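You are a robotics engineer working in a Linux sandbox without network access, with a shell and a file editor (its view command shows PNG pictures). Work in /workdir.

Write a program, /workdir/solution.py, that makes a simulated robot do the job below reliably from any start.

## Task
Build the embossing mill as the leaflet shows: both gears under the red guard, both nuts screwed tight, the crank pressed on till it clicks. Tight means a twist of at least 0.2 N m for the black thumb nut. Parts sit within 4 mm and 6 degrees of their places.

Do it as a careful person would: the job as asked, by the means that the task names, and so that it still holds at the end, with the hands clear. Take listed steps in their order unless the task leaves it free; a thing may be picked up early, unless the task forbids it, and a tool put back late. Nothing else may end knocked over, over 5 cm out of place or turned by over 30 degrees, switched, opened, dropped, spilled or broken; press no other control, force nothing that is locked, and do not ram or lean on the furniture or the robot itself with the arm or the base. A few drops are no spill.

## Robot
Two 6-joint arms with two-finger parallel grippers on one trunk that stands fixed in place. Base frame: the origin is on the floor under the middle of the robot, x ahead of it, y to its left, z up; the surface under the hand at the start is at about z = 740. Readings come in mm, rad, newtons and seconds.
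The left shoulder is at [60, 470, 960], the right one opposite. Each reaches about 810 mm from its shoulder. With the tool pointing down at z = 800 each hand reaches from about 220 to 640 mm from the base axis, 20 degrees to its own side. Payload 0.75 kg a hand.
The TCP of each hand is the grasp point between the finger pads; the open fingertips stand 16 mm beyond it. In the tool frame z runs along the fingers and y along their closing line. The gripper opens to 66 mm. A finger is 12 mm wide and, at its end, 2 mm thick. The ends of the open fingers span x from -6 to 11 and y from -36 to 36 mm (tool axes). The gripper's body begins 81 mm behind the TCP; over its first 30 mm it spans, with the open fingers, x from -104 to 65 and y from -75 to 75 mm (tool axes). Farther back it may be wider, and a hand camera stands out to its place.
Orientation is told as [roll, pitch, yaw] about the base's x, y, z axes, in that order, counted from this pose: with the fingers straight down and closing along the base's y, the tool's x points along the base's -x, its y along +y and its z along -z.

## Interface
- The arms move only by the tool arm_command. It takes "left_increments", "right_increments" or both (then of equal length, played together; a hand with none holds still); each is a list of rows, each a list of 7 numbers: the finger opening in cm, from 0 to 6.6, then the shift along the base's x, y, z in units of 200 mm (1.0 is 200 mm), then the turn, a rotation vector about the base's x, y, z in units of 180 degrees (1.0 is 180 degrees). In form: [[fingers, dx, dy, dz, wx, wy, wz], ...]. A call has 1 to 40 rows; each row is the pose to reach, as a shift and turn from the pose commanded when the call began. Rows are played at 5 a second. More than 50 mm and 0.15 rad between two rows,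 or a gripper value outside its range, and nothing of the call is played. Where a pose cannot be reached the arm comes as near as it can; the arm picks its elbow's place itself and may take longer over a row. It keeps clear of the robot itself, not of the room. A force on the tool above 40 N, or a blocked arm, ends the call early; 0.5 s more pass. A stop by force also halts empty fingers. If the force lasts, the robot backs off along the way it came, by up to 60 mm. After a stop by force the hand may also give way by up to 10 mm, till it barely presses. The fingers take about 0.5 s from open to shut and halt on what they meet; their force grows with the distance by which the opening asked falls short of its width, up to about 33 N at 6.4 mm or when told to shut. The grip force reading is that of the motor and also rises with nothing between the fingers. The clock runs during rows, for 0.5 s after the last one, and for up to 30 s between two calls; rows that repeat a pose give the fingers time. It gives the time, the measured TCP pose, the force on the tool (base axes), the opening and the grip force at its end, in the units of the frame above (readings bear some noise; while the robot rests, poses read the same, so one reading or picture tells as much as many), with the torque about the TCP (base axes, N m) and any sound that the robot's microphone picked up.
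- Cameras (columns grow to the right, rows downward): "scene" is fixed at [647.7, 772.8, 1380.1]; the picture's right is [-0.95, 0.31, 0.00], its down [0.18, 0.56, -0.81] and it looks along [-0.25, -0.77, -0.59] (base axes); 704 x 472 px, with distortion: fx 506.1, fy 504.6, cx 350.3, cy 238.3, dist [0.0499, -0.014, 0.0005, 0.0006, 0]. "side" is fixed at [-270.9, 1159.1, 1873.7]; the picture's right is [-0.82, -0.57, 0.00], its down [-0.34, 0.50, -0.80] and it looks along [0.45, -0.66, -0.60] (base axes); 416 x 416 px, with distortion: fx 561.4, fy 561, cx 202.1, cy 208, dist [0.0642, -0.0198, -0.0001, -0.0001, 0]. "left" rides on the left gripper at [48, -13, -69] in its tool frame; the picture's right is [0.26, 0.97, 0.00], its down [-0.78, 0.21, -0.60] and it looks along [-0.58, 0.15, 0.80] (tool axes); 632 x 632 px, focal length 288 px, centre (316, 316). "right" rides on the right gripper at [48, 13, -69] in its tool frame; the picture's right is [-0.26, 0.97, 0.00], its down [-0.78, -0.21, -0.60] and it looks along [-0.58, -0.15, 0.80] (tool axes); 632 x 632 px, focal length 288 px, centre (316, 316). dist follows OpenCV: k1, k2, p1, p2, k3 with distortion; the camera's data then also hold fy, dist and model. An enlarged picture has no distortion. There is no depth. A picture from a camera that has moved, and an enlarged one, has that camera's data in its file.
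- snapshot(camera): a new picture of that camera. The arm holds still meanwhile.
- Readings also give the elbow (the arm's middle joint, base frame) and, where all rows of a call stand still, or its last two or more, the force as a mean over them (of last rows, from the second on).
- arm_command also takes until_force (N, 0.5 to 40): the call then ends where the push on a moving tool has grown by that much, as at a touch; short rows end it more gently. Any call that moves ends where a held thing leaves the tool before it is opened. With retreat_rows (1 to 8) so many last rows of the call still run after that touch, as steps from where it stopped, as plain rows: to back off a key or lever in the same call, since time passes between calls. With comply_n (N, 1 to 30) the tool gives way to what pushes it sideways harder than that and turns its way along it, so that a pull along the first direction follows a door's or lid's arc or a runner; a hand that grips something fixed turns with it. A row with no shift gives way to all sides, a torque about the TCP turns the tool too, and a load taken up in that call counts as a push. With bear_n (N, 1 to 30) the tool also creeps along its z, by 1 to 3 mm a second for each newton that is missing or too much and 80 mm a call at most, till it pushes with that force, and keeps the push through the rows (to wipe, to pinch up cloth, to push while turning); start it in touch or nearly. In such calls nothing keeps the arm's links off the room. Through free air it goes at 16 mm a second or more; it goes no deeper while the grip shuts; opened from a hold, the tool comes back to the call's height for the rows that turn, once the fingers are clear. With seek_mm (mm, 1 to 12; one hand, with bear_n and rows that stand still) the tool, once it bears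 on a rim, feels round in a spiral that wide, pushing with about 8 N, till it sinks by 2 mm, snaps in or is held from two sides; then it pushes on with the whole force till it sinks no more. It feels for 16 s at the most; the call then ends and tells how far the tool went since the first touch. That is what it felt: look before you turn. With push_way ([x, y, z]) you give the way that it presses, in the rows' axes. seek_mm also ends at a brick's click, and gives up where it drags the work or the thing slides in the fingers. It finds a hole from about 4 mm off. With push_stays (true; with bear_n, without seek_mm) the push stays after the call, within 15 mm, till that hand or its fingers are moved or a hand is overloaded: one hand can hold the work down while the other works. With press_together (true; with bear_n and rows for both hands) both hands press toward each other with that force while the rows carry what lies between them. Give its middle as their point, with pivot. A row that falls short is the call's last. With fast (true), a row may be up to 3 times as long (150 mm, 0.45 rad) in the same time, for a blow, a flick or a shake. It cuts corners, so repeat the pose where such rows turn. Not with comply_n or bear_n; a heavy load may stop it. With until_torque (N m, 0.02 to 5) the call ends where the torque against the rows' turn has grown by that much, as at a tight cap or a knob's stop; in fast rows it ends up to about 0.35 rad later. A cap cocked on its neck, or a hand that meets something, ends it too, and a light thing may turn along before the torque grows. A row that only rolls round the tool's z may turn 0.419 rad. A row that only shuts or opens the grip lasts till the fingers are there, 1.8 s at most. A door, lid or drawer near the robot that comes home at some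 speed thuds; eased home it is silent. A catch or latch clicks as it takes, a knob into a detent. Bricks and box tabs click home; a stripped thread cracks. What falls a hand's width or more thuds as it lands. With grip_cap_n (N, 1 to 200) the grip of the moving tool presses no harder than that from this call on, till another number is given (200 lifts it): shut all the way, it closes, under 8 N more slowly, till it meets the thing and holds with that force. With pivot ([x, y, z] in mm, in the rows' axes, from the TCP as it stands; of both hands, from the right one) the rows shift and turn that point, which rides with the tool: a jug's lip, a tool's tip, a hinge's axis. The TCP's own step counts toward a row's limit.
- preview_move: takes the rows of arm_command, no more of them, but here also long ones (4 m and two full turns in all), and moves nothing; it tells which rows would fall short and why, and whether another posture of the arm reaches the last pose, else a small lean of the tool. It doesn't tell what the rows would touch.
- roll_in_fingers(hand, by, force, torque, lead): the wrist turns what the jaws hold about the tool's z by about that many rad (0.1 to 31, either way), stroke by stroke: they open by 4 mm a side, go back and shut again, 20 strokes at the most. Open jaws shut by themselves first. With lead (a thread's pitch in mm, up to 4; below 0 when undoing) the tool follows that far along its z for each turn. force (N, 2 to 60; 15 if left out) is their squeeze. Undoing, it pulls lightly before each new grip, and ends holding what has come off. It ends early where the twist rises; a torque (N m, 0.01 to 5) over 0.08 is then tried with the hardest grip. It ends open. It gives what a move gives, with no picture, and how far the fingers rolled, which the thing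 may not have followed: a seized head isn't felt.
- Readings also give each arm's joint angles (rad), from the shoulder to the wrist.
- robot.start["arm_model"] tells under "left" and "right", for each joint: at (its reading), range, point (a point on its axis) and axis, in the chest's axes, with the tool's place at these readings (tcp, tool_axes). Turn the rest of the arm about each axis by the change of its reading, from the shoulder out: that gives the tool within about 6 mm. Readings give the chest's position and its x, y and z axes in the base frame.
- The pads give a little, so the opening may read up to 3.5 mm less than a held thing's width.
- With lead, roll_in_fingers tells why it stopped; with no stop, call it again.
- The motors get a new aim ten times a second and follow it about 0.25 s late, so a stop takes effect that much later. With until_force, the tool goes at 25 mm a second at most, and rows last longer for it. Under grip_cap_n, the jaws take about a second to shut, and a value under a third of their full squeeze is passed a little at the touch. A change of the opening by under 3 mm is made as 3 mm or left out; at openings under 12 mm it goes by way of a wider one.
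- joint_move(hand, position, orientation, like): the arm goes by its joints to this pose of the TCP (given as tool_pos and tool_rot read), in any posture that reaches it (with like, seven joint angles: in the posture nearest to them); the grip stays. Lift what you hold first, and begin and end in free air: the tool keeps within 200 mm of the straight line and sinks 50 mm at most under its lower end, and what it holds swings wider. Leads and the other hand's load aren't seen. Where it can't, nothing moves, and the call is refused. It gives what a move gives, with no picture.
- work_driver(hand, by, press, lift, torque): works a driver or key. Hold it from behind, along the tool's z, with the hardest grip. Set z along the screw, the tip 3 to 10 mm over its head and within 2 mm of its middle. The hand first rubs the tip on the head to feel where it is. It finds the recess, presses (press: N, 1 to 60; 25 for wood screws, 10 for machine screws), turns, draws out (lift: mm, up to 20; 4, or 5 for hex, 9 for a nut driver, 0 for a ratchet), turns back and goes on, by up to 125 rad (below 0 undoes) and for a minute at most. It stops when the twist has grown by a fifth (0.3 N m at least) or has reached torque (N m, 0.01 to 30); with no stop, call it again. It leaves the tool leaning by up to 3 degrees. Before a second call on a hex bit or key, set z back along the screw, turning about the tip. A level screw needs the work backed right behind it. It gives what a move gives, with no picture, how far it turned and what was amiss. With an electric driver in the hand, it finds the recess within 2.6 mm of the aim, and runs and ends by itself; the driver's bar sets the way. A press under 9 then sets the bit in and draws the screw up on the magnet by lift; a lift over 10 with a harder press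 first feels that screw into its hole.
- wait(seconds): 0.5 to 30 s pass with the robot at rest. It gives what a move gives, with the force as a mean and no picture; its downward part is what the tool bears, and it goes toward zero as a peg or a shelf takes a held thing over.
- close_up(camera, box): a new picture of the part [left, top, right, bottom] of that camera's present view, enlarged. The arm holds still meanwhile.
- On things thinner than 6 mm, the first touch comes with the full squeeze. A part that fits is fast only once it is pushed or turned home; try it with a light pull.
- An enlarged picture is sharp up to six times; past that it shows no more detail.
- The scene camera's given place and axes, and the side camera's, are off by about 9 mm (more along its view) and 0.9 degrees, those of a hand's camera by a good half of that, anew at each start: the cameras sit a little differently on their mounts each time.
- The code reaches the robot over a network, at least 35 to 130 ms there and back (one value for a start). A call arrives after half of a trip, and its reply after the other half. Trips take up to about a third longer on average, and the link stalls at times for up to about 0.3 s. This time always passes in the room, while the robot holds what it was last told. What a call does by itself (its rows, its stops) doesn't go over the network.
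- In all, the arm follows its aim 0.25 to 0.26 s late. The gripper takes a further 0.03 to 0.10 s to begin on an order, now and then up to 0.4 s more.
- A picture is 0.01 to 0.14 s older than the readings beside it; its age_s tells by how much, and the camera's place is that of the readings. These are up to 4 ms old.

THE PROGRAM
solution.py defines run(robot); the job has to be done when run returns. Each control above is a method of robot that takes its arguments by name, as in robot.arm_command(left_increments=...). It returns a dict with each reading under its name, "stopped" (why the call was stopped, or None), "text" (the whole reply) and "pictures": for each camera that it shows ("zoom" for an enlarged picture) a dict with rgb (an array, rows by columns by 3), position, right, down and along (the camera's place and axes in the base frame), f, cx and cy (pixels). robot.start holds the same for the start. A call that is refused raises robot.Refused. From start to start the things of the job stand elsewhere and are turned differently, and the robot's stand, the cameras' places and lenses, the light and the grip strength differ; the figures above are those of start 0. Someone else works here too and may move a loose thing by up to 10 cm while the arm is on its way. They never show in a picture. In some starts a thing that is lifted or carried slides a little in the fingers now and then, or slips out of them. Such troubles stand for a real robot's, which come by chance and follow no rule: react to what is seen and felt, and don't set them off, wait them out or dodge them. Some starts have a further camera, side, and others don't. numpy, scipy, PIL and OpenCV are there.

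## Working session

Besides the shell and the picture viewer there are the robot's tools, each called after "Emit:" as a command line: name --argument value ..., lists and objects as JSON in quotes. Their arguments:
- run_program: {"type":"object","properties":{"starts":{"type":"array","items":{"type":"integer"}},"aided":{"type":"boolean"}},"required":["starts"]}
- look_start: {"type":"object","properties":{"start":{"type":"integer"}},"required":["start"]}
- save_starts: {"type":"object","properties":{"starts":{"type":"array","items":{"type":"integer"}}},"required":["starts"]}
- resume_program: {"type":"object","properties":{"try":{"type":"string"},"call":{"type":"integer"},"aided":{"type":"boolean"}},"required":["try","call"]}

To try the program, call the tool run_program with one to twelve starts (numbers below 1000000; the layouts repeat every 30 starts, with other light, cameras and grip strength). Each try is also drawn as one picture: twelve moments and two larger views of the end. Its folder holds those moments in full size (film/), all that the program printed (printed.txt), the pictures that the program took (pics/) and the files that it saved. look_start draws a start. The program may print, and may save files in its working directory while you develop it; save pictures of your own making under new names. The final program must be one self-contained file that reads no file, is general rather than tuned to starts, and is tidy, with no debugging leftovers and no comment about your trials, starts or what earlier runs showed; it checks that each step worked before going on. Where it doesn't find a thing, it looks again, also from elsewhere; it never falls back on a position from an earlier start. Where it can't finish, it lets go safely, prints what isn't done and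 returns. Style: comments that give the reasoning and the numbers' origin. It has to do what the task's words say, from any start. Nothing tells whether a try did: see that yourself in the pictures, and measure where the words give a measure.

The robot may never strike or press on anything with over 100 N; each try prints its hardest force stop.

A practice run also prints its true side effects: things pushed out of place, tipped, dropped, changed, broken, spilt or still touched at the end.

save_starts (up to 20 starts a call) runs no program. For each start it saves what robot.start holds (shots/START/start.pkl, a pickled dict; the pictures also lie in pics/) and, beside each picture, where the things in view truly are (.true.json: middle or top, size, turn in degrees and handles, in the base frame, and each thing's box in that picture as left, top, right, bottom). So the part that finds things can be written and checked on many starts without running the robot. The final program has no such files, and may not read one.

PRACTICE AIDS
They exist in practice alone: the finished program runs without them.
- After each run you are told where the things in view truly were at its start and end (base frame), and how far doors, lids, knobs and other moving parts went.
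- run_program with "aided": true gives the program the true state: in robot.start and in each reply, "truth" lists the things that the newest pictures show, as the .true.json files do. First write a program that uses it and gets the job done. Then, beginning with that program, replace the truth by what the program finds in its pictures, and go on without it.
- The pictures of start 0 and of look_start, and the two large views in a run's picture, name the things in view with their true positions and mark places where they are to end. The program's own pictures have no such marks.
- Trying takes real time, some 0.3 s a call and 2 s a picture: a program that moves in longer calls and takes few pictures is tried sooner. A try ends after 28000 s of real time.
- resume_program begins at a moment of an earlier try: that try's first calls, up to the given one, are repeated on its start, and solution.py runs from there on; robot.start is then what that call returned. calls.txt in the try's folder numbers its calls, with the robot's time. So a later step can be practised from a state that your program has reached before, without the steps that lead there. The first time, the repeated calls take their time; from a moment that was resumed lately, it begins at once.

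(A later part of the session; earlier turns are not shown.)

```bash
cd /workdir; cat src/o_job.py src/m_fitting.py
```

```text
# ----------------------------------------------------------------------------------------
# The job: look round, slide the base into reach, then follow the leaflet step by step.
# ----------------------------------------------------------------------------------------

# For the left hand, mirrored for the right: x, y, z, the lean outward and the turn. Between
# them they show each point of that side of the table twice, clear of the fingers.
LOOKOUTS = ((300, 140, 1040, 0.5, 1.6), (480, 220, 1100, 0.5, 1.6), (480, 380, 1100, 0.0, -1.2), (300, 300, 1100, 0.0, -0.4))
# What is kept free round the mill, in its frame: room for the hands, and more at the crank's end.
WORK_SPACE = Shape([box((-110, 150), (-100, 100), (0, 8))], (), 20.0)


class Job(Hands):
    def __init__(self, robot):
        super().__init__(robot)
        self.seats = leaflet()
        self.base.lost = True
        self.workplace = None
        self.pulls = 0
        self.clues = []             # where parts were lost
        self.shaken = False         # a setback has left the busy hand wherever it was

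    def keep_free(self):
        """The work space, and the straight way to it for as long as the base stands elsewhere."""
        here = self.calibration.place
        on_the_way = [here + np.r_[self.workplace[:2] - here[:2], 0] * t for t in np.linspace(0, 1, 5)]
        return ([Thing(WORK_SPACE, self.calibration.base(self.workplace))]
                + [Thing(self.base.shape, self.calibration.base(place)) for place in on_the_way])

    # --- finding things ---

    def lookouts(self, arms):
        """Takes the cameras over the whole table, and yields the arm at each stop."""
        for arm in arms:
            for x, y, z, lean, turn in LOOKOUTS:
                x, y = np.add((x, -arm.sign * y), self.chance.uniform(-10, 10, 2))
                heading = np.arctan2(y - arm.shoulder[1], x - arm.shoulder[0])
                arm.opening = FULL_GAP
                self.travel(arm, pose((x, y, z), rot_z(heading) @ rot_y(-lean) @ rot_z(-arm.sign * turn - heading) @ DOWN))
                yield arm

    def find_base(self):
        known = self.base in self.things
        nearby = self.tour(self.base.centre(), 280, 2 * known)
        for arm in itertools.chain(nearby, self.lookouts(self.arms)):
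            if known and self.see_base(arm, 0.5):
                break
            middle = TopView(whole_view(arm)).base_middle(self.loose_parts())
            if middle is not None:
                self.calibration.restart(middle)
                self.place_mill()
                if self.see_base(arm, 0.5):
                    break
        else:
            raise Setback('the base is not to be seen')
        self.base.lost = False
        self.things = self.others(self.base) + [self.base]

    def calibrate(self):
        """Three different views of the base bring each arm's error from 20 mm down to about 2."""
        for arm in sorted(self.arms, key=lambda arm: arm is not self.busy):
            if sum(self.see_base(arm) for _ in self.tour(self.base.centre(), 270, 3, [arm])) < 2:
                self.base.lost = True
                raise Setback('the base is not where it was')
        return True

    def missing(self):
        names = [thing.kind.name for thing in self.things if thing.kind]
        wanted = [seat.kind.name for seat in self.seats]
        return {name: wanted.count(name) - names.count(name) for name in wanted}

    def search(self):
        """Looks for the parts whose place isn't known: where they were lost, all over the table,
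        and then closely at whatever is still in doubt."""
        survey = Survey(self.things, self.missing())
        clues, self.clues = self.clues, []
        stops = [self.tour(np.r_[clue[:2], MAT_Z], 260, 3) for clue in clues]
        stops.append(self.lookouts(sorted(self.arms, key=lambda arm: arm is not self.busy)))
        stops.append(arm for point in itertools.islice(iter(survey.puzzle, None), 5) for arm in self.tour(np.array(point), 230, 2))
        for arm in itertools.chain(*stops):
            survey.add(whole_view(arm))
            if len(survey.tops) > 1:
                survey.identify()
            note('SURVEY', len(survey.spots), len(survey.findings), [kind.name for kind in survey.open_kinds()], survey=survey)
            if not survey.open_kinds():
                break
        note('FOUND', *[f'\n      {f.kind.name} {f.centre()} up {f.T[2, :3] * 10} {np.array(f.scores) * 100}' for f in survey.result()])
        self.things += [Thing(found.shape, found.T, found.kind, found.cov + spread(1.5, 0.5)) for found in survey.result()]
        return survey

    def look_round(self):
        survey = self.search()
        fixtures = survey.fixtures(self.things)
        self.things += fixtures
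        self.workplace = choose_workplace(fixtures, self.loose_parts())
        note('FIXTURES', *[f.corners()[:4, :2].ravel() for f in fixtures], self.workplace)
        return True

    # --- setbacks ---

    def free_hand(self):
        """After a setback: puts down what is still held, and takes the hand out of the way."""
        arm = self.busy
        if arm:
            arm.resistance = np.zeros(3)
            arm.rest()
        if arm and arm.held and arm.gap > EMPTY_GAP:
            self.set_aside(arm, self.keep_free())
        elif arm:
            if arm.held:
                self.clues.append(apply(arm.tool(), (0, 0, TIP_Z)))
                self.things, arm.held = self.others(arm.held), None
            if arm.opening == 0:
                arm.grip(min(arm.gap + 12, FULL_GAP))
            if arm.tool()[2, 3] < TABLE_Z + 170:
                self.withdraw(arm)
        self.shaken = False

    def take_stock(self):
        if self.shaken:
            self.free_hand()
        if self.base.lost:
            self.find_base()
        for thing in [thing for thing in self.things if thing.lost]:
            self.clues.append(thing.centre())
            self.things.remove(thing)
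        if self.clues:
            self.search()

    def persist(self, action, tries):
        """Repeats an action till it tells that it is done, putting things right after each setback."""
        reason = 'it takes too many moves'
        for _ in range(tries):
            try:
                self.take_stock()
                if action():
                    return
            except (Setback, self.robot.Refused) as setback:
                note('SETBACK', setback, trace=True)
                reason, self.shaken = str(setback), True
        raise Setback(reason)

    # --- sliding the base ---

    def clear_away(self, parts):
        """Takes the first of these parts that can be moved to a free spot. False if none can."""
        for part in parts:
            step = plan(self.arms, part, None, self.base.T, self.things, self.keep_free())
            if step:
                note('CLEAR', part.kind.name, step.cost, step.arm.name, step.goal[:3, 3])
                self.pick(step.arm, part, step.grip)
                self.put_down(step.arm, step.goal)
                return True
        return False

    def slide_base(self):
        """One pull, or one part out of the way. True once the base stands well enough."""
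        crowd = self.neighbours(Thing(self.base.shape, self.calibration.base(self.workplace)), ELBOW_ROOM)
        if self.clear_away(crowd + [other for part in crowd for other in self.neighbours(part, 40)]):
            return False
        left = misplacement(self.calibration.place, self.workplace)
        note('PLACE', self.calibration.place * (1, 1, 1 / DEG), left)
        if left < 35 + 3 * self.pulls:
            return True
        series = plan_pulls(self.calibration.place, self.workplace, self.arms, Ground(self.others(self.base)))
        note('SERIES', series[:1])
        if not series or series[0][0] > 45:
            if self.clear_away([part for area in self.keep_free()[1:] for part in self.neighbours(area, 35)]):
                return False
        self.pulls += 1
        if not any(self.pull(pin, step, count) for _, pin, step, count in series[:60]):
            raise Setback('the base cannot be pulled into reach')
        return False

    # --- the leaflet's steps ---

    def choose_step(self, seat):
        """(step, part): the cheapest next move toward filling a seat, which may be to clear away
        a part that is in the fingers' way."""
        parts = [part for part in self.loose_parts() if part.kind is seat.kind]
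        if not parts:
            self.search()
            raise Setback('the part was not found')
        keep_free = self.keep_free()
        steps = [(plan(self.arms, part, seat, self.base.T, self.things, keep_free), part) for part in parts]
        options = [(step.cost, step, part) for step, part in steps if step]
        if min((cost for cost, _, _ in options), default=np.inf) > 2 * REGRIP + 1:
            for part, other in [(part, other) for part in parts for other in self.neighbours(part, 50)]:
                first = plan(self.arms, other, None, self.base.T, self.things, keep_free)
                then = first and plan(self.arms, part, seat, self.base.T, self.others(other), keep_free)
                if first:
                    options.append((first.cost + 1 + (then.cost if then else 50), first, other))
        if not options:
            for part in parts:
                part.lost = True
            raise Setback('no grip reaches the part')
        return min(options, key=lambda option: option[0])[1:]

    def sits(self, arm, seat, thing):
        """Whether a part is in its seat, by one picture; None if it doesn't show there."""
        goal, way = self.base.T @ thing.fitted, self.base.T[:3, :3] @ seat.way
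        thing.T, thing.cov = goal, spread(0.5, 1)
        thing.cov[:3, :3] += np.outer(way, way) * (2 + seat.early / 2) ** 2
        swings = seat.kind.name == 'crank'      # round the roller, and a little on it
        thing.cov[3:, 3:] += np.outer(way, way) * (15 * DEG * swings) ** 2
        if self.see(arm, thing, 4) is None:
            return None
        seen = inv(self.base.T) @ thing.T
        off = seen[:3, 3] - seat.T[:3, 3]
        along = np.clip(off @ seat.way, *seat.run)
        note('SITS', off, seat.kind.angle(seat.T, seen) / DEG)
        # Three quarters of the 4 mm and 6 degrees that are allowed; the rest is for measuring.
        if norm(off - along * seat.way) > 3 or seat.kind.angle(seat.T, seen) > (4.5 + 4 * swings) * DEG:
            return False
        thing.fitted = pose(seat.T[:3, 3] + along * seat.way, seen[:3, :3] if swings else thing.fitted[:3, :3])
        return True

    def check_seat(self, seat):
        """Looks, from elsewhere too if need be, whether a part sits. If not, it is loose again."""
        thing, seen = seat.thing, []
        for arm in itertools.chain([self.busy], self.tour(thing.centre(), 190, 3)):
            self.check_base(arm)
            verdict = self.sits(arm, seat, thing)
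            if verdict:
                return self.place_mill()
            seen += [] if verdict is None else [thing.T]
            if len(seen) == 2:
                break
        seat.thing, seat.done, thing.fitted, thing.lost = None, False, None, not seen
        thing.T = seen[-1] if seen else thing.T
        raise Setback('it does not sit in its place')

    def fit(self, arm, seat, goal):
        thing = arm.held
        for each in self.arms:
            each.clicks = 0
        fitting = Fitting(self, arm, seat, goal)
        try:
            fitting.insert()
        except Setback as setback:
            note('FIT', setback)
            if arm.gap > EMPTY_GAP:     # if it has slipped out instead, it may have fallen into place
                fitting.back_out()
                raise
        seat.thing, thing.fitted = thing, goal
        if seat.kind.name == 'nut' and arm.gap > EMPTY_GAP:
            arm.held = None
            return self.screw(arm, seat, fitting.height, True)
        if any(seat.run):
            thing.fitted = shifted(seat.T, seat.way * np.clip(fitting.height, *seat.run))
        self.let_go(arm)
        self.withdraw(arm, 30 + seat.rise)
        self.place_mill()
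        self.check_seat(seat)
        seat.done = not any(seat.run)

    def screw(self, arm, seat, left, gripped):
        Screwing(self, arm, seat, left).screw(gripped)
        self.withdraw(arm)
        self.check_seat(seat)
        seat.done = True

    def fasten(self, seat):
        """For a part that is in place but not yet fast, or not yet checked."""
        if seat.kind.name == 'crank':
            press_crank(self, seat)
            seat.thing.fitted = pose(seat.T[:3, 3] - 5 * seat.way, seat.thing.fitted[:3, :3])
            self.park()
            next(self.tour(seat.thing.centre(), 190, 1), None)
        self.check_seat(seat)
        if seat.kind.name == 'nut':
            above = by_the_tips(seat.thing.centre() + 30 * UP, DOWN)
            arm = min(self.arms, key=lambda arm: strain(arm, above[None])[0])
            arm.opening = NUT_OPENING
            self.travel(arm, above)
            self.check_base(arm)
            arm.settle(shifted(above, -30 * UP), 2.5)
            self.screw(arm, seat, seat.thing.fitted[2, 3] - seat.T[2, 3], False)
        seat.done = True

    def fill(self, seat):
        """One move toward having this step of the leaflet done. True once it is."""
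        if seat.thing:
            self.fasten(seat)
        elif misplacement(self.calibration.place, self.workplace) > 100 + 3 * self.pulls:
            self.slide_base()
        else:
            step, part = self.choose_step(seat)
            note('PLAN', part.kind.name, step.cost, step.arm.name, step.final, step.goal[:3, 3])
            self.pick(step.arm, part, step.grip)
            if step.final:
                self.fit(step.arm, seat, step.goal)
            else:
                self.put_down(step.arm, step.goal)
        return seat.done

    def inspect(self):
        """A last look at the outer parts, which later steps may have knocked."""
        unseen = [seat for seat in self.seats if seat.kind.name in ('plate', 'nut', 'guard', 'table', 'crank')]
        for arm in self.tour(self.base.centre(), 230, 3):
            self.check_base(arm)
            unseen = [seat for seat in unseen if not self.sits(arm, seat, seat.thing)]
            self.place_mill()
            if not unseen:
                break
        for seat in unseen:
            seat.done = False
        return True

    def build(self):
        for arm in self.arms:
            find_mount(arm, View(arm, self.robot.start['pictures'][arm.name]))
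            arm.jump(self.parking(arm))
        self.persist(self.calibrate, 4)
        self.persist(self.look_round, 3)
        checkpoint(self, 'surveyed')
        self.persist(self.slide_base, 24)
        checkpoint(self, 'dragged')
        self.assemble()

    def assemble(self):
        for inspected in (False, True):
            for seat in self.seats:
                if not seat.done:
                    self.persist(lambda: self.fill(seat), 14)
                    checkpoint(self, seat.kind.name)
            if not inspected:
                self.persist(self.inspect, 3)

    def leave(self):
        """Lets go of what is still held, and takes the hands clear."""
        for _ in range(3):
            try:
                if self.shaken:
                    self.free_hand()
                return self.park()
            except (Setback, self.robot.Refused):
                self.shaken = True


def run(robot):
    job = Job(robot)
    try:
        job.build()
        print('The embossing mill is built.')
    except (Setback, robot.Refused) as setback:
        undone = ', '.join(seat.kind.name for seat in job.seats if not seat.done)
        print(f'Stopped, because {setback}. Not done: {undone}.')
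    finally:
        job.leave()
# ----------------------------------------------------------------------------------------
# Fitting a held part. One picture shows both the part and the mill, so their relative pose is
# known to about 0.2 mm. The arm itself lands within 1 to 2 mm; what is left of that is taken
# up by the parts' chamfers or by feeling round.
# ----------------------------------------------------------------------------------------

class Fitting:
    """Heights count from the seat, against the way in which the part goes in."""

    def __init__(self, hands, arm, seat, goal):
        self.hands, self.arm, self.seat, self.goal = hands, arm, seat, goal
        self.thing = arm.held
        self.part, self.height = shifted(goal, seat.outset), seat.rise + 25
        hands.travel(arm, hands.base.T @ self.part @ inv(arm.hold))
        hands.see_held(arm)
        hands.check_base(arm)
        self.mill = hands.base.T        # as this hand's readings have it just here
        last = self.tool(shifted(goal, seat.way * seat.early))
        note('room', strain(arm, last[None])[0], hand_clearance(last, arm.gap, hands.others(self.thing)))
        if strain(arm, last[None])[0] == np.inf or hand_clearance(last, arm.gap, hands.others(self.thing)) < -4:
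            raise Setback('it sits too badly in the fingers')

    def tool(self, part):
        return self.mill @ part @ inv(self.arm.hold)

    def move(self, parts):
        """Takes the part through these poses in the mill."""
        return self.arm.follow(self.arm.solve(np.array([self.tool(part) for part in parts])))

    def go(self, *heights):
        return self.move([shifted(self.goal, self.seat.way * h) for h in heights])

    def measure(self, tag=''):
        """Sees where the part is in the mill. Gives its height."""
        hands, arm, seat, B = self.hands, self.arm, self.seat, self.hands.base.T
        shape = self.thing.shape
        front = shape.corners[shape.corners @ seat.way < shape.low @ seat.way + 20]
        entry = apply(B @ shifted(self.goal, seat.way * seat.rise), front)
        view = close_view(arm, np.vstack([entry, apply(arm.tool() @ arm.hold, shape.corners)]), 18)
        if not hands.see_held(arm, view):
            raise Setback('it does not show in the fingers')
        lever = carry(B[:3, 3] - entry.mean(0))
        fit = refine(hands.base.shape, B, lever @ spread(1.2, 0.25) @ lever.T, view.camera(), view,
                     hands.in_the_way(view, hands.base))
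        note('local', fit.score, fit.count, apply(fit.T @ inv(B), entry.mean(0)) - entry.mean(0), show=(view, hands.base.shape, inv(view.camera()) @ fit.T))
        if fit.score < 0.42:
            hands.check_base(arm)
        self.mill = fit.T if fit.score > 0.42 else hands.base.T
        self.part = inv(self.mill) @ arm.tool() @ arm.hold
        off = change(self.goal, self.part)
        self.height = off[:3] @ seat.way
        self.aside = off[:3] - self.height * seat.way
        note('  ' + tag, self.aside, 'over entry', self.height - seat.rise, 'left', self.height, off[3:] / DEG, arm.force)
        return self.height

    def feel(self):
        """Bears lightly on the rim and feels round for the opening."""
        arm = self.arm
        rows = [[arm.opening / 10, 0, 0, 0, 0, 0, 0]] * 2
        arm.read(arm.robot.arm_command(**{arm.name + '_increments': rows}, bear_n=4, seek_mm=2,
                                       push_way=list(-self.mill[:3, :3] @ self.seat.way)))
        arm.rest()

    def hover(self):
        """Steps anew, from just outside the rim, till the part is lined up."""
        rim = self.seat.rise
        for tries in range(8):
            first = np.clip(self.height + 1.5, rim + 5, rim + 15)
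            self.go(first, *np.linspace(first, rim + 3.5, 4))
            aimed = self.arm.solve(self.tool(shifted(self.goal, self.seat.way * (rim + 3.5))))
            if self.measure('HOVER') > rim + 0.5:
                self.arm.retrim(aimed)
                if abs(self.aside).max() < self.seat.play * (1 + tries / 6):
                    return

    def enter(self, depth):
        """Gets the part `depth` past the rim at which it first can touch."""
        rim = self.seat.rise
        for tries in range(6):
            self.hover()
            self.go(*np.arange(self.height - 1.5, rim - depth - 3, -1.5), rim - depth - 3)
            if self.measure('DOWN') < rim - depth:
                return
            if tries % 2 and self.seat.kind.name != 'nut':      # feeling round would cock a nut on its thread
                self.feel()
                if self.measure('FELT') < rim - depth:
                    return
        raise Setback('it does not go in')

    def tip_in(self):
        """The sockets have sharp rims and only 0.3 mm of play. So the part is leaned till one
        corner of its foot hangs 4 mm lower than the next, that corner is dipped in and drawn into
        the socket's own, and the part is stood up as it sinks. This forgives 3 mm each way."""
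        arm, seat, hands = self.arm, self.seat, self.hands

        def cost(side):
            T = self.tool(seat.leaning(side) @ self.goal)
            return strain(arm, T[None])[0] + crowding(hand_clearance(T, arm.gap, hands.others(self.thing)))

        def leaned(share, inward, height):
            return shifted(seat.leaning(side, share, inward, height) @ self.goal, offset * swing)

        side = min(seat.sides, key=cost)
        note('side', side, cost(side), cost(-side))
        # Pictures tell least well how far the part has swung between the fingers, so later
        # tries aim to one side and the other.
        swing = unit(np.cross((self.goal @ inv(arm.hold))[:3, 1], UP))
        for offset in (0, 0, 3, -3, 0, 5, -5):
            start, end = self.part, leaned(1, 3, 10)
            self.move([nudge(start, change(start, end) * t + np.r_[UP * 20 * t * (1 - t), 0, 0, 0]) for t in np.arange(1, 7) / 6]
                      + [leaned(1, 3, h) for h in (7, 5)])
            self.measure('LEANED')
            note('     corner', offset, change(leaned(1, 3, 5), self.part)[:3])
            self.move([leaned(*step) for step in (
                (1, 3, 3), (1, 3, 1), (1, 3, -1), (1, 3, -2.5), (1, 1, -3), (1, -1.5, -3.5), (1, -4, -4),
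                (1, -4, -5), (0.8, -4, -5.5), (0.6, -3, -6.5), (0.45, -2, -7.5), (0.3, -1, -8))])
            if self.measure('TIPPED') < seat.rise - 3:
                self.move([leaned(*step) for step in ((0.2, 0, -9), (0.1, 0, -11), (0, 0, -12), (0, 0, -13.5))])
                self.measure('STOOD')
                return
        raise Setback('it does not go in')

    def lower(self, height):
        """Slides it on, a little farther than `height`, since the arm is soft."""
        for tries in range(3):
            if tries == 2 and self.height > height + 4:
                self.feel()
                self.measure('FELT')
            if self.height > height + 1.5:
                self.go(*np.linspace(self.height, height - 2, int((self.height - height) / 6) + 3)[1:])
                self.measure('LOWERED')
        if self.height > height + 6:
            raise Setback('it sticks on its way in')

    def insert(self):
        name = self.seat.kind.name
        if name == 'nut':
            return self.enter(1.5)      # as far as the stud's tapered end lets it go without turning
        if self.seat.foot:
            self.tip_in()
        else:
            self.enter(4.5)             # resting on a chamfer, it can be nearly 4 mm down
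        if name in ('steel', 'brass'):
            self.lower(22)              # the drum is lined up anew before it sinks between the bearings
        return self.lower(self.seat.early)

    def back_out(self):
        self.go(*np.linspace(self.height, self.seat.rise + 25, 8)[1:])
```

```bash
cd /workdir; cat src/e_arm.py src/h_room.py src/i_planning.py
```

```text
# ----------------------------------------------------------------------------------------
# One arm: its linkage, what its readings get wrong, and its moves.
# ----------------------------------------------------------------------------------------

REAL_JOINTS = [0, 1, 3, 4, 5, 6]            # the third of the seven readings is a fixed joint
UPPER_ARM = np.array([59.5, 0, 300.0])      # link lengths as in robot.start["arm_model"]
FOREARM, HAND_LENGTH = 300.0, 199.8
DOWN = np.diag([-1.0, 1.0, -1.0])           # the tool's axes at roll, pitch and yaw 0


class Linkage:
    def __init__(self, name, start):
        model = start['arm_model'][name]
        self.sign = -1 if name == 'left' else 1
        self.shoulder = np.add(start['chest position'], model['point'][1]).round()
        self.low, self.high = np.array(model['range'])[REAL_JOINTS].T

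    def frames(self, q):
        """The tool's pose, with each joint's axis and a point on it."""
        s = self.sign
        R1 = rot_z(s * q[0])
        R2 = R1 @ rot_y(q[1])
        R3 = R2 @ rot_y(q[2])
        R4 = R3 @ rot_z(s * q[3])
        R6 = R4 @ rot_y(q[4]) @ rot_z(s * q[5])
        elbow = self.shoulder + R2 @ UPPER_ARM
        wrist = elbow + FOREARM * R3[:, 2]
        axes = np.array([s * UP, R1[:, 1], R1[:, 1], s * R3[:, 2], R4[:, 1], s * R6[:, 2]])
        points = np.array([self.shoulder, self.shoulder, elbow, wrist, wrist, wrist])
        return pose(wrist + HAND_LENGTH * R6[:, 2], R6), axes, points

    def forward(self, q):
        return self.frames(q)[0]

    def inverse(self, T):
        """Joint angles (elbow up) for one pose or a stack of them; nan where it is too far."""
        R, w = T[..., :3, :3], T[..., :3, 3] - HAND_LENGTH * T[..., :3, 2] - self.shoulder
        upper, offset = norm(UPPER_ARM), np.arctan2(UPPER_ARM[0], UPPER_ARM[2])
        cosine = ((w * w).sum(-1) - upper ** 2 - FOREARM ** 2) / (2 * upper * FOREARM)
        bend = np.arccos(np.where(abs(cosine) <= 1, cosine, np.nan))
        heading = np.arctan2(w[..., 1], w[..., 0])
        lift = (np.arctan2(np.hypot(w[..., 0], w[..., 1]), w[..., 2]) - offset
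                - np.arctan2(FOREARM * np.sin(bend), upper + FOREARM * np.cos(bend)))
        pitch = lift + bend + offset
        c, s = np.cos(heading), np.sin(heading)
        forearm = np.stack([np.stack([c * np.cos(pitch), s * np.cos(pitch), -np.sin(pitch)], -1),
                            np.stack([-s, c, 0 * c], -1),
                            np.stack([c * np.sin(pitch), s * np.sin(pitch), np.cos(pitch)], -1)], -2)
        M = forearm @ R
        return np.stack([self.sign * heading, lift, bend + offset, self.sign * np.arctan2(M[..., 1, 2], M[..., 0, 2]),
                         np.arccos(M[..., 2, 2].clip(-1, 1)), self.sign * np.arctan2(M[..., 2, 1], -M[..., 2, 0])], -1)


# The joints' springiness (N m per rad), from how far the tool gives under known pushes.
STIFFNESS = np.array([170.0, 300.0, 500.0, 100.0, 300.0, 30.0])
# What the readings get wrong, as standard deviations over many pictures of a standing thing:
# six joint zeros (rad), the shoulder's place (mm) and its lean about x and y (rad).
READING_ERRORS = np.array([0.015, 0.007, 0.007, 0.065, 0.04, 0.035, 8, 8, 2, 0.006, 0.006])
ENCODER_NOISE = 0.0006          # rad: 4096 counts a turn, read to three decimals
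ROW_MM, ROW_RAD = 46.0, 0.14    # just under the limits between two rows


def camera_pose(data):
    return pose(data['position'], Rotation.from_matrix(np.c_[data['right'], data['down'], data['along']]).as_matrix())


class Setback(Exception):
    """A step did not work out; the job looks again and plans anew."""


class Arm(Linkage):
    def __init__(self, robot, name):
        super().__init__(name, robot.start)
        self.robot, self.name = robot, name
        self.errors = np.zeros(11)
        self.held = self.hold = None    # the thing in the fingers, and its pose in the tool's frame
        self.resistance = np.zeros(3)   # N, a force on the tool that the next move has to overcome
        self.hold_score = 0.0           # how well that pose fitted the last picture of it
        self.opening, self.squeeze = FULL_GAP, 200      # what is asked of the fingers
        self.trim = np.zeros(6)         # what the model of the joints' lag has missed of late
        self.clicks = 0                 # how often a catch was heard while this arm moved
        self.read(robot.start)
        self.aim = self.q - self.lag(self.q, 0)
        self.pictures = 0
        self.mount = self.told_mount = inv(self.forward(self.q)) @ camera_pose(robot.start['pictures'][name])

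    def read(self, reply):
        self.q = np.array(reply[self.name + '_joint angles'])[REAL_JOINTS]
        self.gap = reply[self.name + '_finger_gap']
        self.force = np.array(reply[self.name + '_wrist_force'])
        self.twist = reply[self.name + '_wrist_torque'][2]
        self.clicks += any('heard' in line and ('snap' in line or 'click' in line) for line in reply['text'].splitlines())
        return reply

    def read_picture(self, data):
        """A picture comes without joint readings, but its camera's told place gives them away.
        Where the robot reckons that camera to sit on the hand is averaged over all pictures."""
        told = camera_pose(data)
        self.pictures += 1
        self.told_mount = nudge(self.told_mount, change(self.told_mount, inv(self.forward(self.q)) @ told) / self.pictures)
        self.q = self.q + wrap(self.inverse(told @ inv(self.told_mount)) - self.q)

    # --- where the hand truly is ---

    def footing(self, errors):
        R = rot_x(errors[9]) @ rot_y(errors[10])
        return pose(self.shoulder + errors[6:9] - R @ self.shoulder, R)

    def tool(self, q=None, errors=None):
        """The tool's true pose at these joint readings."""
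        errors = self.errors if errors is None else errors
        return self.footing(errors) @ self.forward((self.q if q is None else q) + errors[:6])

    def solve(self, T):
        """The joint readings at which the tool truly has this pose (or these poses)."""
        q = self.inverse(inv(self.footing(self.errors)) @ T) - self.errors[:6]
        q[..., 5] = wrap(q[..., 5])
        return q

    # --- moving ---

    def lag(self, q, way):
        """Reading minus command for joints at rest after moving `way` (-1 to 1 for each).

        The numbers are fitted to free moves: a sag with the weight on each joint, and a band
        of friction that the joint has to be pulled across whenever it turns round.
        """
        T, axes, points = self.frames(q)
        elbow, wrist = points[2], points[3]
        masses = ((0.8, 0.35 * self.shoulder + 0.65 * elbow, 1), (0.73, 0.475 * elbow + 0.525 * wrist, 2),
                  (0.715, apply(T, (-7, 0, -117)), 5))
        own = sum(np.cross(at - points, -9.81e-3 * kg * UP) * (np.arange(6) <= last)[:, None] for kg, at, last in masses)
        own = (own * axes).sum(1)
        load = self.resistance - UP * (self.held.kind.weight if self.held else 0.0)
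        held = (np.cross(T[:3, 3] - points, load / 1000) * axes).sum(1)
        sag = np.array([0, 2.75 + 3.3 * own[1], 6, 13 * own[3], 0, 0]) / 1000 + held / STIFFNESS
        band = np.array([2.7, 10.0 + 1.8 * (own[1] + held[1]), 6.5, 2.5, 4.2, 3.0]) / 1000
        return sag - band * way + self.trim

    def play(self, aims, **options):
        """Sends joint commands as rows. Gives the reason of a stop, or None."""
        for first in range(0, len(aims), 40):
            start = self.forward(self.aim)
            steps = [change(start, self.forward(aim)) for aim in aims[first:first + 40]]
            rows = [[self.opening / 10, *(d[:3] / 200), *(d[3:] / np.pi)] for d in steps]
            reply = self.read(self.robot.arm_command(**{self.name + '_increments': rows}, **options))
            self.aim = aims[first:first + 40][-1]
            if reply['stopped']:
                self.aim = self.q.copy()
                return reply['stopped']
        return None

    def row_size(self, a, b):
        """How many rows it takes at the least from one joint command to the next."""
        d = change(self.forward(a), self.forward(b))
        return max(norm(d[:3]) / ROW_MM, norm(d[3:]) / ROW_RAD, abs(b - a).max() / 0.2)

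    def follow(self, path, hold=2, fast=False, **options):
        """Goes through these joint readings, a row for each, leading each joint by its lag."""
        if np.isnan(path).any():
            raise Setback('out of reach')
        aims, at, way = [], self.q, np.zeros(6)
        for q in path:
            moves = abs(q - at) > 0.001
            way, at = np.where(moves, np.sign(q - at), way), np.where(moves, q, at)
            aim = (q - self.lag(q, way)).clip(self.low + 0.02, self.high - 0.02)
            before = aims[-1] if aims else self.aim
            size = sum(self.row_size(before + (aim - before) * t, before + (aim - before) * (t + 0.5)) for t in (0, 0.5))
            n = int(size / (3 if fast else 1) * 1.05) + 1
            aims += [before + (aim - before) * (k + 1) / n for k in range(n)]
        # A joint left at the edge of its band would creep on, so the command ends in the middle.
        aims += [aims[-1]] * hold + [path[-1] - self.lag(path[-1], 0)]
        return self.play(aims, fast=fast, **options)

    def retrim(self, q):
        """After a move through free air to `q`. A third of the miss is bias, the rest is chance."""
        self.trim = (self.trim + (self.q - q) / 3).clip(-0.04, 0.04)

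    def swing(self, goals, fast=False):
        """Goes by the joints through these readings, easing in and out."""
        stops = [self.q] + list(goals)
        knots = np.r_[0, np.cumsum([sum(self.row_size(a + (b - a) * t, a + (b - a) * (t + 0.25)) for t in np.arange(4) / 4)
                                    for a, b in zip(stops, stops[1:])])]
        n = int(knots[-1] / (2.2 if fast else 0.8)) + 2
        t = np.arange(1, n + 1) / n
        along = knots[-1] * (t - 0.04 * np.sin(2 * np.pi * t))
        return self.follow(np.array([np.interp(along, knots, column) for column in np.transpose(stops)]).T, fast=fast)

    def line(self, T, step_mm=15.0, start=None):
        """Joint readings along the straight line to pose T."""
        start = self.tool() if start is None else start
        d = change(start, T)
        n = int(max(norm(d[:3]) / step_mm, norm(d[3:]) / 0.1)) + 1
        path = self.solve(np.array([nudge(start, d * (k + 1) / n) for k in range(n)]))
        path[:, 5] = self.q[5] + np.cumsum(wrap(np.diff(np.r_[self.q[5], path[:, 5]])))
        return path

    def settle(self, T, mm, tries=2):
        """Goes straight to T, and steps again till the readings are that near. Gives the miss."""
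        for _ in range(tries):
            path = self.line(T)
            stopped = self.follow(path)
            miss = change(self.tool(), T)
            if norm(miss[:3]) < 8:
                self.retrim(path[-1])
            note('settle', miss[:3], miss[3:] / DEG, (self.q - self.solve(T)) * 1000, stopped or '')
            if stopped or (norm(miss[:3]) < mm and norm(miss[3:]) < 0.01 * mm):
                break
        return miss

    def grip(self, opening, newtons=200):
        """Opens or shuts the fingers; 200 N stands for their full squeeze."""
        options = {} if newtons == self.squeeze else {'grip_cap_n': newtons}
        self.opening, self.squeeze = opening, newtons
        return self.play([self.aim] * 2, **options)

    def rest(self):
        """Sets the command anew to where the arm is: stops and feeling moves leave it unknown."""
        self.jump(self.q - self.lag(self.q, 0))

    def jump(self, aim):
        """Lets the robot go by its own path to a joint command."""
        self.aim, T = aim, self.forward(aim)
        angles = Rotation.from_matrix(T[:3, :3] @ DOWN).as_euler('xyz')
        self.read(self.robot.joint_move(hand=self.name, position=list(T[:3, 3]), orientation=list(angles),
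                                        like=list(np.insert(self.aim, 2, 0))))
# ----------------------------------------------------------------------------------------
# The room: where things are, and how the hands keep clear of them.
# ----------------------------------------------------------------------------------------

STAND_X, STAND_Z = 175.0, 845.0     # the robot's own stand juts out over the table this far
BACK_X, SIDE_Y = 820.0, 640.0       # beyond these stand the leaflet's top, walls and shelves
MAT_Z, HOLDER_Z = TABLE_Z + 8, TABLE_Z + 22
STAND = Shape([box((40, STAND_X), (-250, 250), (TABLE_Z, STAND_Z))], (), 100.0)
FAR = 20.0                          # clearances above this are all the same to us


class Thing:
    """A part or a fixture; `cov` is how well its pose is known."""

    def __init__(self, shape, T, kind=None, cov=None):
        self.shape, self.T, self.kind, self.cov = shape, T, kind, cov
        self.fitted = None          # its pose in the mill's frame, once it is in the mill
        self.origin = T             # where it was last picked up
        self.lost = False           # it was not seen where it should be
        self.failed = []            # the hand's turns in grips of it that came to nothing

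    def centre(self):
        return apply(self.T, self.shape.middle)

    def corners(self):
        return apply(self.T, self.shape.corners)


def furniture_clearance(P):
    x, y, z = P[..., 0], P[..., 1], P[..., 2]
    return np.minimum(np.minimum(z - TABLE_Z, np.maximum(x - STAND_X, z - STAND_Z)),
                      np.minimum(BACK_X - x, np.maximum(SIDE_Y - abs(y), z - 1000)))


def clearance(points, slack, things):
    """The least room between these points (less each one's slack) and the things or furniture."""
    least = min((furniture_clearance(points) - slack).min(), FAR)
    low, high = points.min(0) - FAR, points.max(0) + FAR
    for thing in things:
        centre, shape = thing.centre(), thing.shape
        if norm(centre - centre.clip(low, high)) < shape.radius:
            P = apply(inv(thing.T), points)
            near = (np.maximum(shape.low - P, P - shape.high).max(1) < least + slack)
            if near.any():
                least = min(least, (shape.distance(P[near]) - slack[near]).min())
    return float(least)


def hand_clearance(T, gap, things):
    return clearance(apply(T, hand_points(gap)), HAND_SLACK, things)


def arm_clearance(arm, q, things):
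    """Of the hand, the forearm (35 mm thick each way) and what the hand holds."""
    T = arm.tool(q)
    elbow, wrist = arm.frames(q)[2][2:4]
    points = [apply(T, hand_points(arm.gap)), np.linspace(elbow, wrist, 12)]
    if arm.held:
        points.append(apply(T @ arm.hold, arm.held.shape.skin))
    slack = np.r_[HAND_SLACK, [35.0] * 12, np.zeros(len(points[-1]) if arm.held else 0)]
    return clearance(np.vstack(points), slack, [thing for thing in things if thing is not arm.held])


def raised(q, angle):
    """The shoulder lifts the hand, and the wrist keeps it level as far as its range goes."""
    return q + np.array([0, -angle, 0, 0, min(angle * np.cos(q[3]), max(2.05 - q[4], 0)), 0])


def route(arm, goal, things):
    """Joint readings to go through on the way to `goal`: the lowest way that keeps clear."""
    ends = [arm_clearance(arm, q, things) for q in (arm.q, goal)]
    ways = []
    for first, last in ((0, 0), (0.1, 0.1), (0.2, 0.2), (0.35, 0.35), (0.5, 0.5)):
        top = max(arm.tool(raised(q, a))[2, 3] for q, a in ((arm.q, first), (goal, last)))
        # Both ends go up to the same height, about 450 mm for each radian of the shoulder.
        stops = [raised(q, max(a, (top - arm.tool(q)[2, 3]) / 450 * (a > 0))) for q, a in ((arm.q, first), (goal, last))]
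        stops = [arm.q, goal] if first == 0 else [arm.q, *stops, goal]
        short = 0.0
        for a, b in zip(stops, stops[1:]):
            for t in np.linspace(0, 1, int(4 * arm.row_size(a, b)) + 2)[1:]:
                q = a + (b - a) * t
                near = [end + 12 * arm.row_size(q, e) - 1 for end, e in zip(ends, (arm.q, goal))]
                short = max(short, min(FAR - 2, *near) - arm_clearance(arm, q, things))
        if short <= 0:
            return stops[1:]
        ways.append((short, stops[1:]))
    short, stops = min(ways, key=lambda way: way[0])
    note('   NARROW', short, ends)
    if short > FAR - 4:
        raise Setback('there is no clear way')
    return stops


CELL, CORNER, CELLS = 2.0, np.array([100.0, -650.0]), (400, 650)     # a grid over the table
GROUND_POINTS = np.insert(np.indices(CELLS).transpose(1, 2, 0) * CELL + CORNER, 2, MAT_Z, 2)


def ground_mask(groups):
    """The cells within the outline of any of these groups of points, seen from above."""
    mask = np.zeros(CELLS, np.uint8)
    for points in groups:
        cells = ((points[:, 1::-1] - CORNER[::-1]) / CELL).round().astype(np.int32)
        cv2.fillConvexPoly(mask, cv2.convexHull(cells), 1)
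    return mask > 0


def at_cells(grid, points):
    cells = ((points[..., :2] - CORNER) / CELL).round().astype(int).clip(0, np.array(CELLS) - 1)
    return grid[cells[..., 0], cells[..., 1]]


class Ground:
    """How far each point of the table is from the nearest of these things."""

    def __init__(self, things):
        free = ~ground_mask(thing.corners() for thing in things)
        self.distances = cv2.distanceTransform(free.astype(np.uint8), cv2.DIST_L2, 5) * CELL

    def room(self, points):
        return at_cells(self.distances, points)
# ----------------------------------------------------------------------------------------
# Choosing grips. A part goes straight to its seat if one grip serves at both ends; if not, it
# is put down on the way, nearer or turned over, and gripped anew. Costs are in units of risk,
# weighed by judgement: one more grip counts 2.
# ----------------------------------------------------------------------------------------

REGRIP = 2.0
BACK_OFF = 30.0         # the last stretch before a grip is straight along the fingers
HAND_HULL = np.vstack([FINGERS[side].corners + Y * side * 20 for side in (1, -1)] + [PALM.corners])


def strain(arm, tools):
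    """The cost of working with the tool at these poses; infinite where it cannot."""
    costs = np.full(tools.shape[:-2], np.inf)
    steep = np.argwhere(-tools[..., 2, 2] > np.cos(58 * DEG))
    for first in range(0, len(steep), 4000):        # in lots, to spare memory
        index = tuple(steep[first:first + 4000].T)
        T = tools[index]
        q = np.nan_to_num(arm.solve(T))
        tilt = np.arccos(-T[:, 2, 2].clip(-1, 1))
        # Near full stretch the elbow (bent 1.15 rad at 540 mm, 0.45 at 600) hardly steers the hand.
        cost = 6 * (1.15 - q[:, 2]).clip(0, None) ** 2 + 1.2 * tilt ** 2 + 0.1 * q[:, 3] ** 2 + 0.01 * q[:, 5] ** 2
        fine = (((q > arm.low + 0.1) & (q < arm.high - 0.1)).all(1) & (q[:, 2] > 0.42) & (q[:, 2] < 2.6)
                & (q[:, 4] > 0.25) & (abs(q[:, 3]) < 1.7))
        hull = HAND_HULL @ np.swapaxes(T[fine, :3, :3], 1, 2) + T[fine, None, :3, 3]
        fine[fine] = furniture_clearance(hull).min(1, initial=FAR) > 0
        costs[index] = np.where(fine, cost, np.inf)
    return costs


def lifted(T, d):
    T = T.copy()
    T[..., :3, 3] += d
    return T


def lifting(arm, tools):
    """The strain of taking a thing up, or putting it down, at these poses."""
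    return np.maximum(strain(arm, tools), strain(arm, lifted(tools, UP * 40)))


def crowding(room):
    """The cost of passing things by so little; the hand's place is good to about 1.5 mm."""
    return np.inf if room < 0.5 else 0.12 * max(4.5 - room, 0) ** 2


def best_opening(T, width, things):
    """(cost, opening) for coming in to a grip: wide is surer, unless it is crowded."""
    options = []
    for spare, cost in ((14, 0.0), (7, 0.4)):
        gap = min(width + spare, FULL_GAP)
        room = hand_clearance(T, gap, things)
        for back in (12, BACK_OFF) if room > 0.5 else ():
            room = min(room, hand_clearance(shifted(T, -back * T[:3, 2]), gap, things))
        options.append((cost + crowding(room), gap))
        if options[0][0] < 0.4:
            break
    return min(options)


def grounded(thing, things):
    """Its pose, lifted out of the mat or table into which the readings' errors may have sunk it."""
    corners = thing.corners()
    sunk = -clearance(corners, np.zeros(len(corners)), [other for other in things if not other.kind])
    return shifted(thing.T, UP * np.clip(sunk, 0, 5))


def pick_costs(arm, thing, things):
    kind = thing.kind
    tools = grounded(thing, things) @ kind.grips
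    costs = lifting(arm, tools) + kind.costs
    costs[np.isinf(strain(arm, lifted(tools, -BACK_OFF * tools[:, :3, 2])))] = np.inf
    for g in np.flatnonzero(costs < np.inf):
        costs[g] += best_opening(tools[g], kind.widths[g], things)[0]
    for R in thing.failed:
        costs += 1.0 * np.exp(8 * ((tools[:, :3, :3] * R).sum((1, 2)) - 3))      # halved at 17 degrees from it
    return costs


def seat_costs(arm, seat, base, things):
    """For each grip the least cost of fitting the part, and the part's pose in the mill for it."""
    kind = seat.kind
    goals = np.array([seat.T @ pose(R=R) for R in kind.turns])
    out = base[:3, :3] @ seat.way
    tools = lifted((base @ goals)[:, None] @ kind.grips, out * seat.early)
    costs = 1.5 * np.maximum(strain(arm, tools), strain(arm, lifted(tools, base[:3, :3] @ seat.outset - out * seat.early)))
    if kind.name == 'nut':
        costs[tools[..., 2, 2] > -0.999] = np.inf
        costs += 0.3 * (np.nan_to_num(arm.solve(tools))[..., 5] * arm.sign + 1).clip(0, None)     # room for a first stroke
    if seat.foot:
        # From outside, the camera sees down the part's side, and so where its foot is.
        sight = unit(apply_each(tools, arm.mount[:3, 3]) - (base @ seat.T)[:3, 3])
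        costs += 3 * (0.45 - sight @ base[:3, :3] @ seat.outward).clip(0, None)
        leaned = [(base @ seat.leaning(side, height=5) @ goals)[:, None] @ kind.grips for side in seat.sides]
        costs += 0.3 * np.minimum(strain(arm, leaned[0]), strain(arm, leaned[1]))
    known = {}
    for s, g in np.argwhere(costs < np.inf):
        key = tuple(tools[s, g].round(2).ravel())
        if key not in known:
            known[key] = crowding(hand_clearance(tools[s, g], kind.widths[g] + 5, things) + 1)
        costs[s, g] += known[key] + kind.costs[g]
    return costs.min(0), goals[costs.argmin(0)]


def lying_places(kind, spots):
    return [kind.resting(down, k * np.pi / 8, (*spot, TABLE_Z)) for spot in spots for down in kind.stands for k in range(16)]


def free_spots(arms, things, radius):
    """Bare places on the table for a part: a few for each arm, and one that both can reach."""
    ground = Ground(things)
    grid = np.stack(np.meshgrid(np.arange(250, 560, 10.0), np.arange(-450, 451, 10.0)), -1).reshape(-1, 2)
    room = ground.room(grid)
    grid, room = grid[room > radius + 12], room[room > radius + 12]
    reach = [np.linalg.norm(grid - arm.shoulder[:2], axis=1) for arm in arms]
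    spots = []
    for miss, count in [(abs(r - 400) / 4, 4) for r in reach] + [(np.maximum(*reach), 1)]:
        merit = np.minimum(room, 110) - miss
        for _ in range(count if len(grid) else 0):
            spots.append(grid[merit.argmax()])
            merit = np.where(np.linalg.norm(grid - spots[-1], axis=1) < 70, -np.inf, merit)
    return spots


class Step:
    """Which arm takes the part by which grip, and the pose to bring it to."""

    def __init__(self, cost, arm, grip, goal, final):
        self.cost, self.arm, self.grip, self.goal, self.final = cost, arm, grip, goal, final


def plan(arms, thing, seat, base, things, keep_free=()):
    """The first step of the cheapest way to its seat (without one: to a free spot), or None."""
    kind, others = thing.kind, [other for other in things if other is not thing]
    picks = np.array([pick_costs(arm, thing, others) for arm in arms])
    best = None
    if seat:
        ends, goals = map(np.array, zip(*[seat_costs(arm, seat, base, others) for arm in arms]))
        a, g = np.unravel_index((picks + ends).argmin(), picks.shape)
        best = Step(picks[a, g] + ends[a, g], arms[a], g, goals[a, g], True)
    places = lying_places(kind, free_spots(arms, others + list(keep_free), kind.shape.radius))
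    if places and not (best and best.cost < REGRIP + 0.5):
        lots = np.reshape(places, (-1, 16, 1, 4, 4))
        stages = np.array([np.vstack([lifting(arm, lot @ kind.grips) for lot in lots]) for arm in arms]) + kind.costs
        checked = np.zeros(stages.shape, bool)
        for _ in range(300):
            # Backward from the seat: the cost of all that is left once the part lies at each place.
            left, chains = ends if seat else np.zeros_like(picks), []
            for _ in range(3 if seat else 1):
                onward = stages + left[:, None]
                lying = onward.min((0, 2)) + REGRIP
                chains.append((onward, stages + lying[:, None]))
                left = chains[-1][1].min(1)
            totals = np.array([picks + down.min(1) for _, down in chains])
            k, a, g = np.unravel_index(totals.argmin(), totals.shape)
            if not totals[k, a, g] < (best.cost if best else np.inf):
                break
            step = Step(totals[k, a, g], arms[a], g, places[chains[k][1][a, :, g].argmin()], False)
            used = []
            for onward, down in chains[k::-1]:
                p = down[a, :, g].argmin()
                used.append((a, p, g))
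                a, g = np.unravel_index(onward[:, p].argmin(), picks.shape)
                used.append((a, p, g))
            # Room for the hand takes long to work out, so only the grips of this series get it.
            hoped = step.cost
            for a, p, g in {index for index in used if not checked[index]}:
                extra = best_opening(places[p] @ kind.grips[g], kind.widths[g], others)[0]
                checked[a, p, g] = True
                stages[a, p, g] += extra
                step.cost += extra
            best = step if not best or step.cost < best.cost else best
            if best.cost < hoped + 0.4:
                break
    return best if best and best.cost < np.inf else None
```

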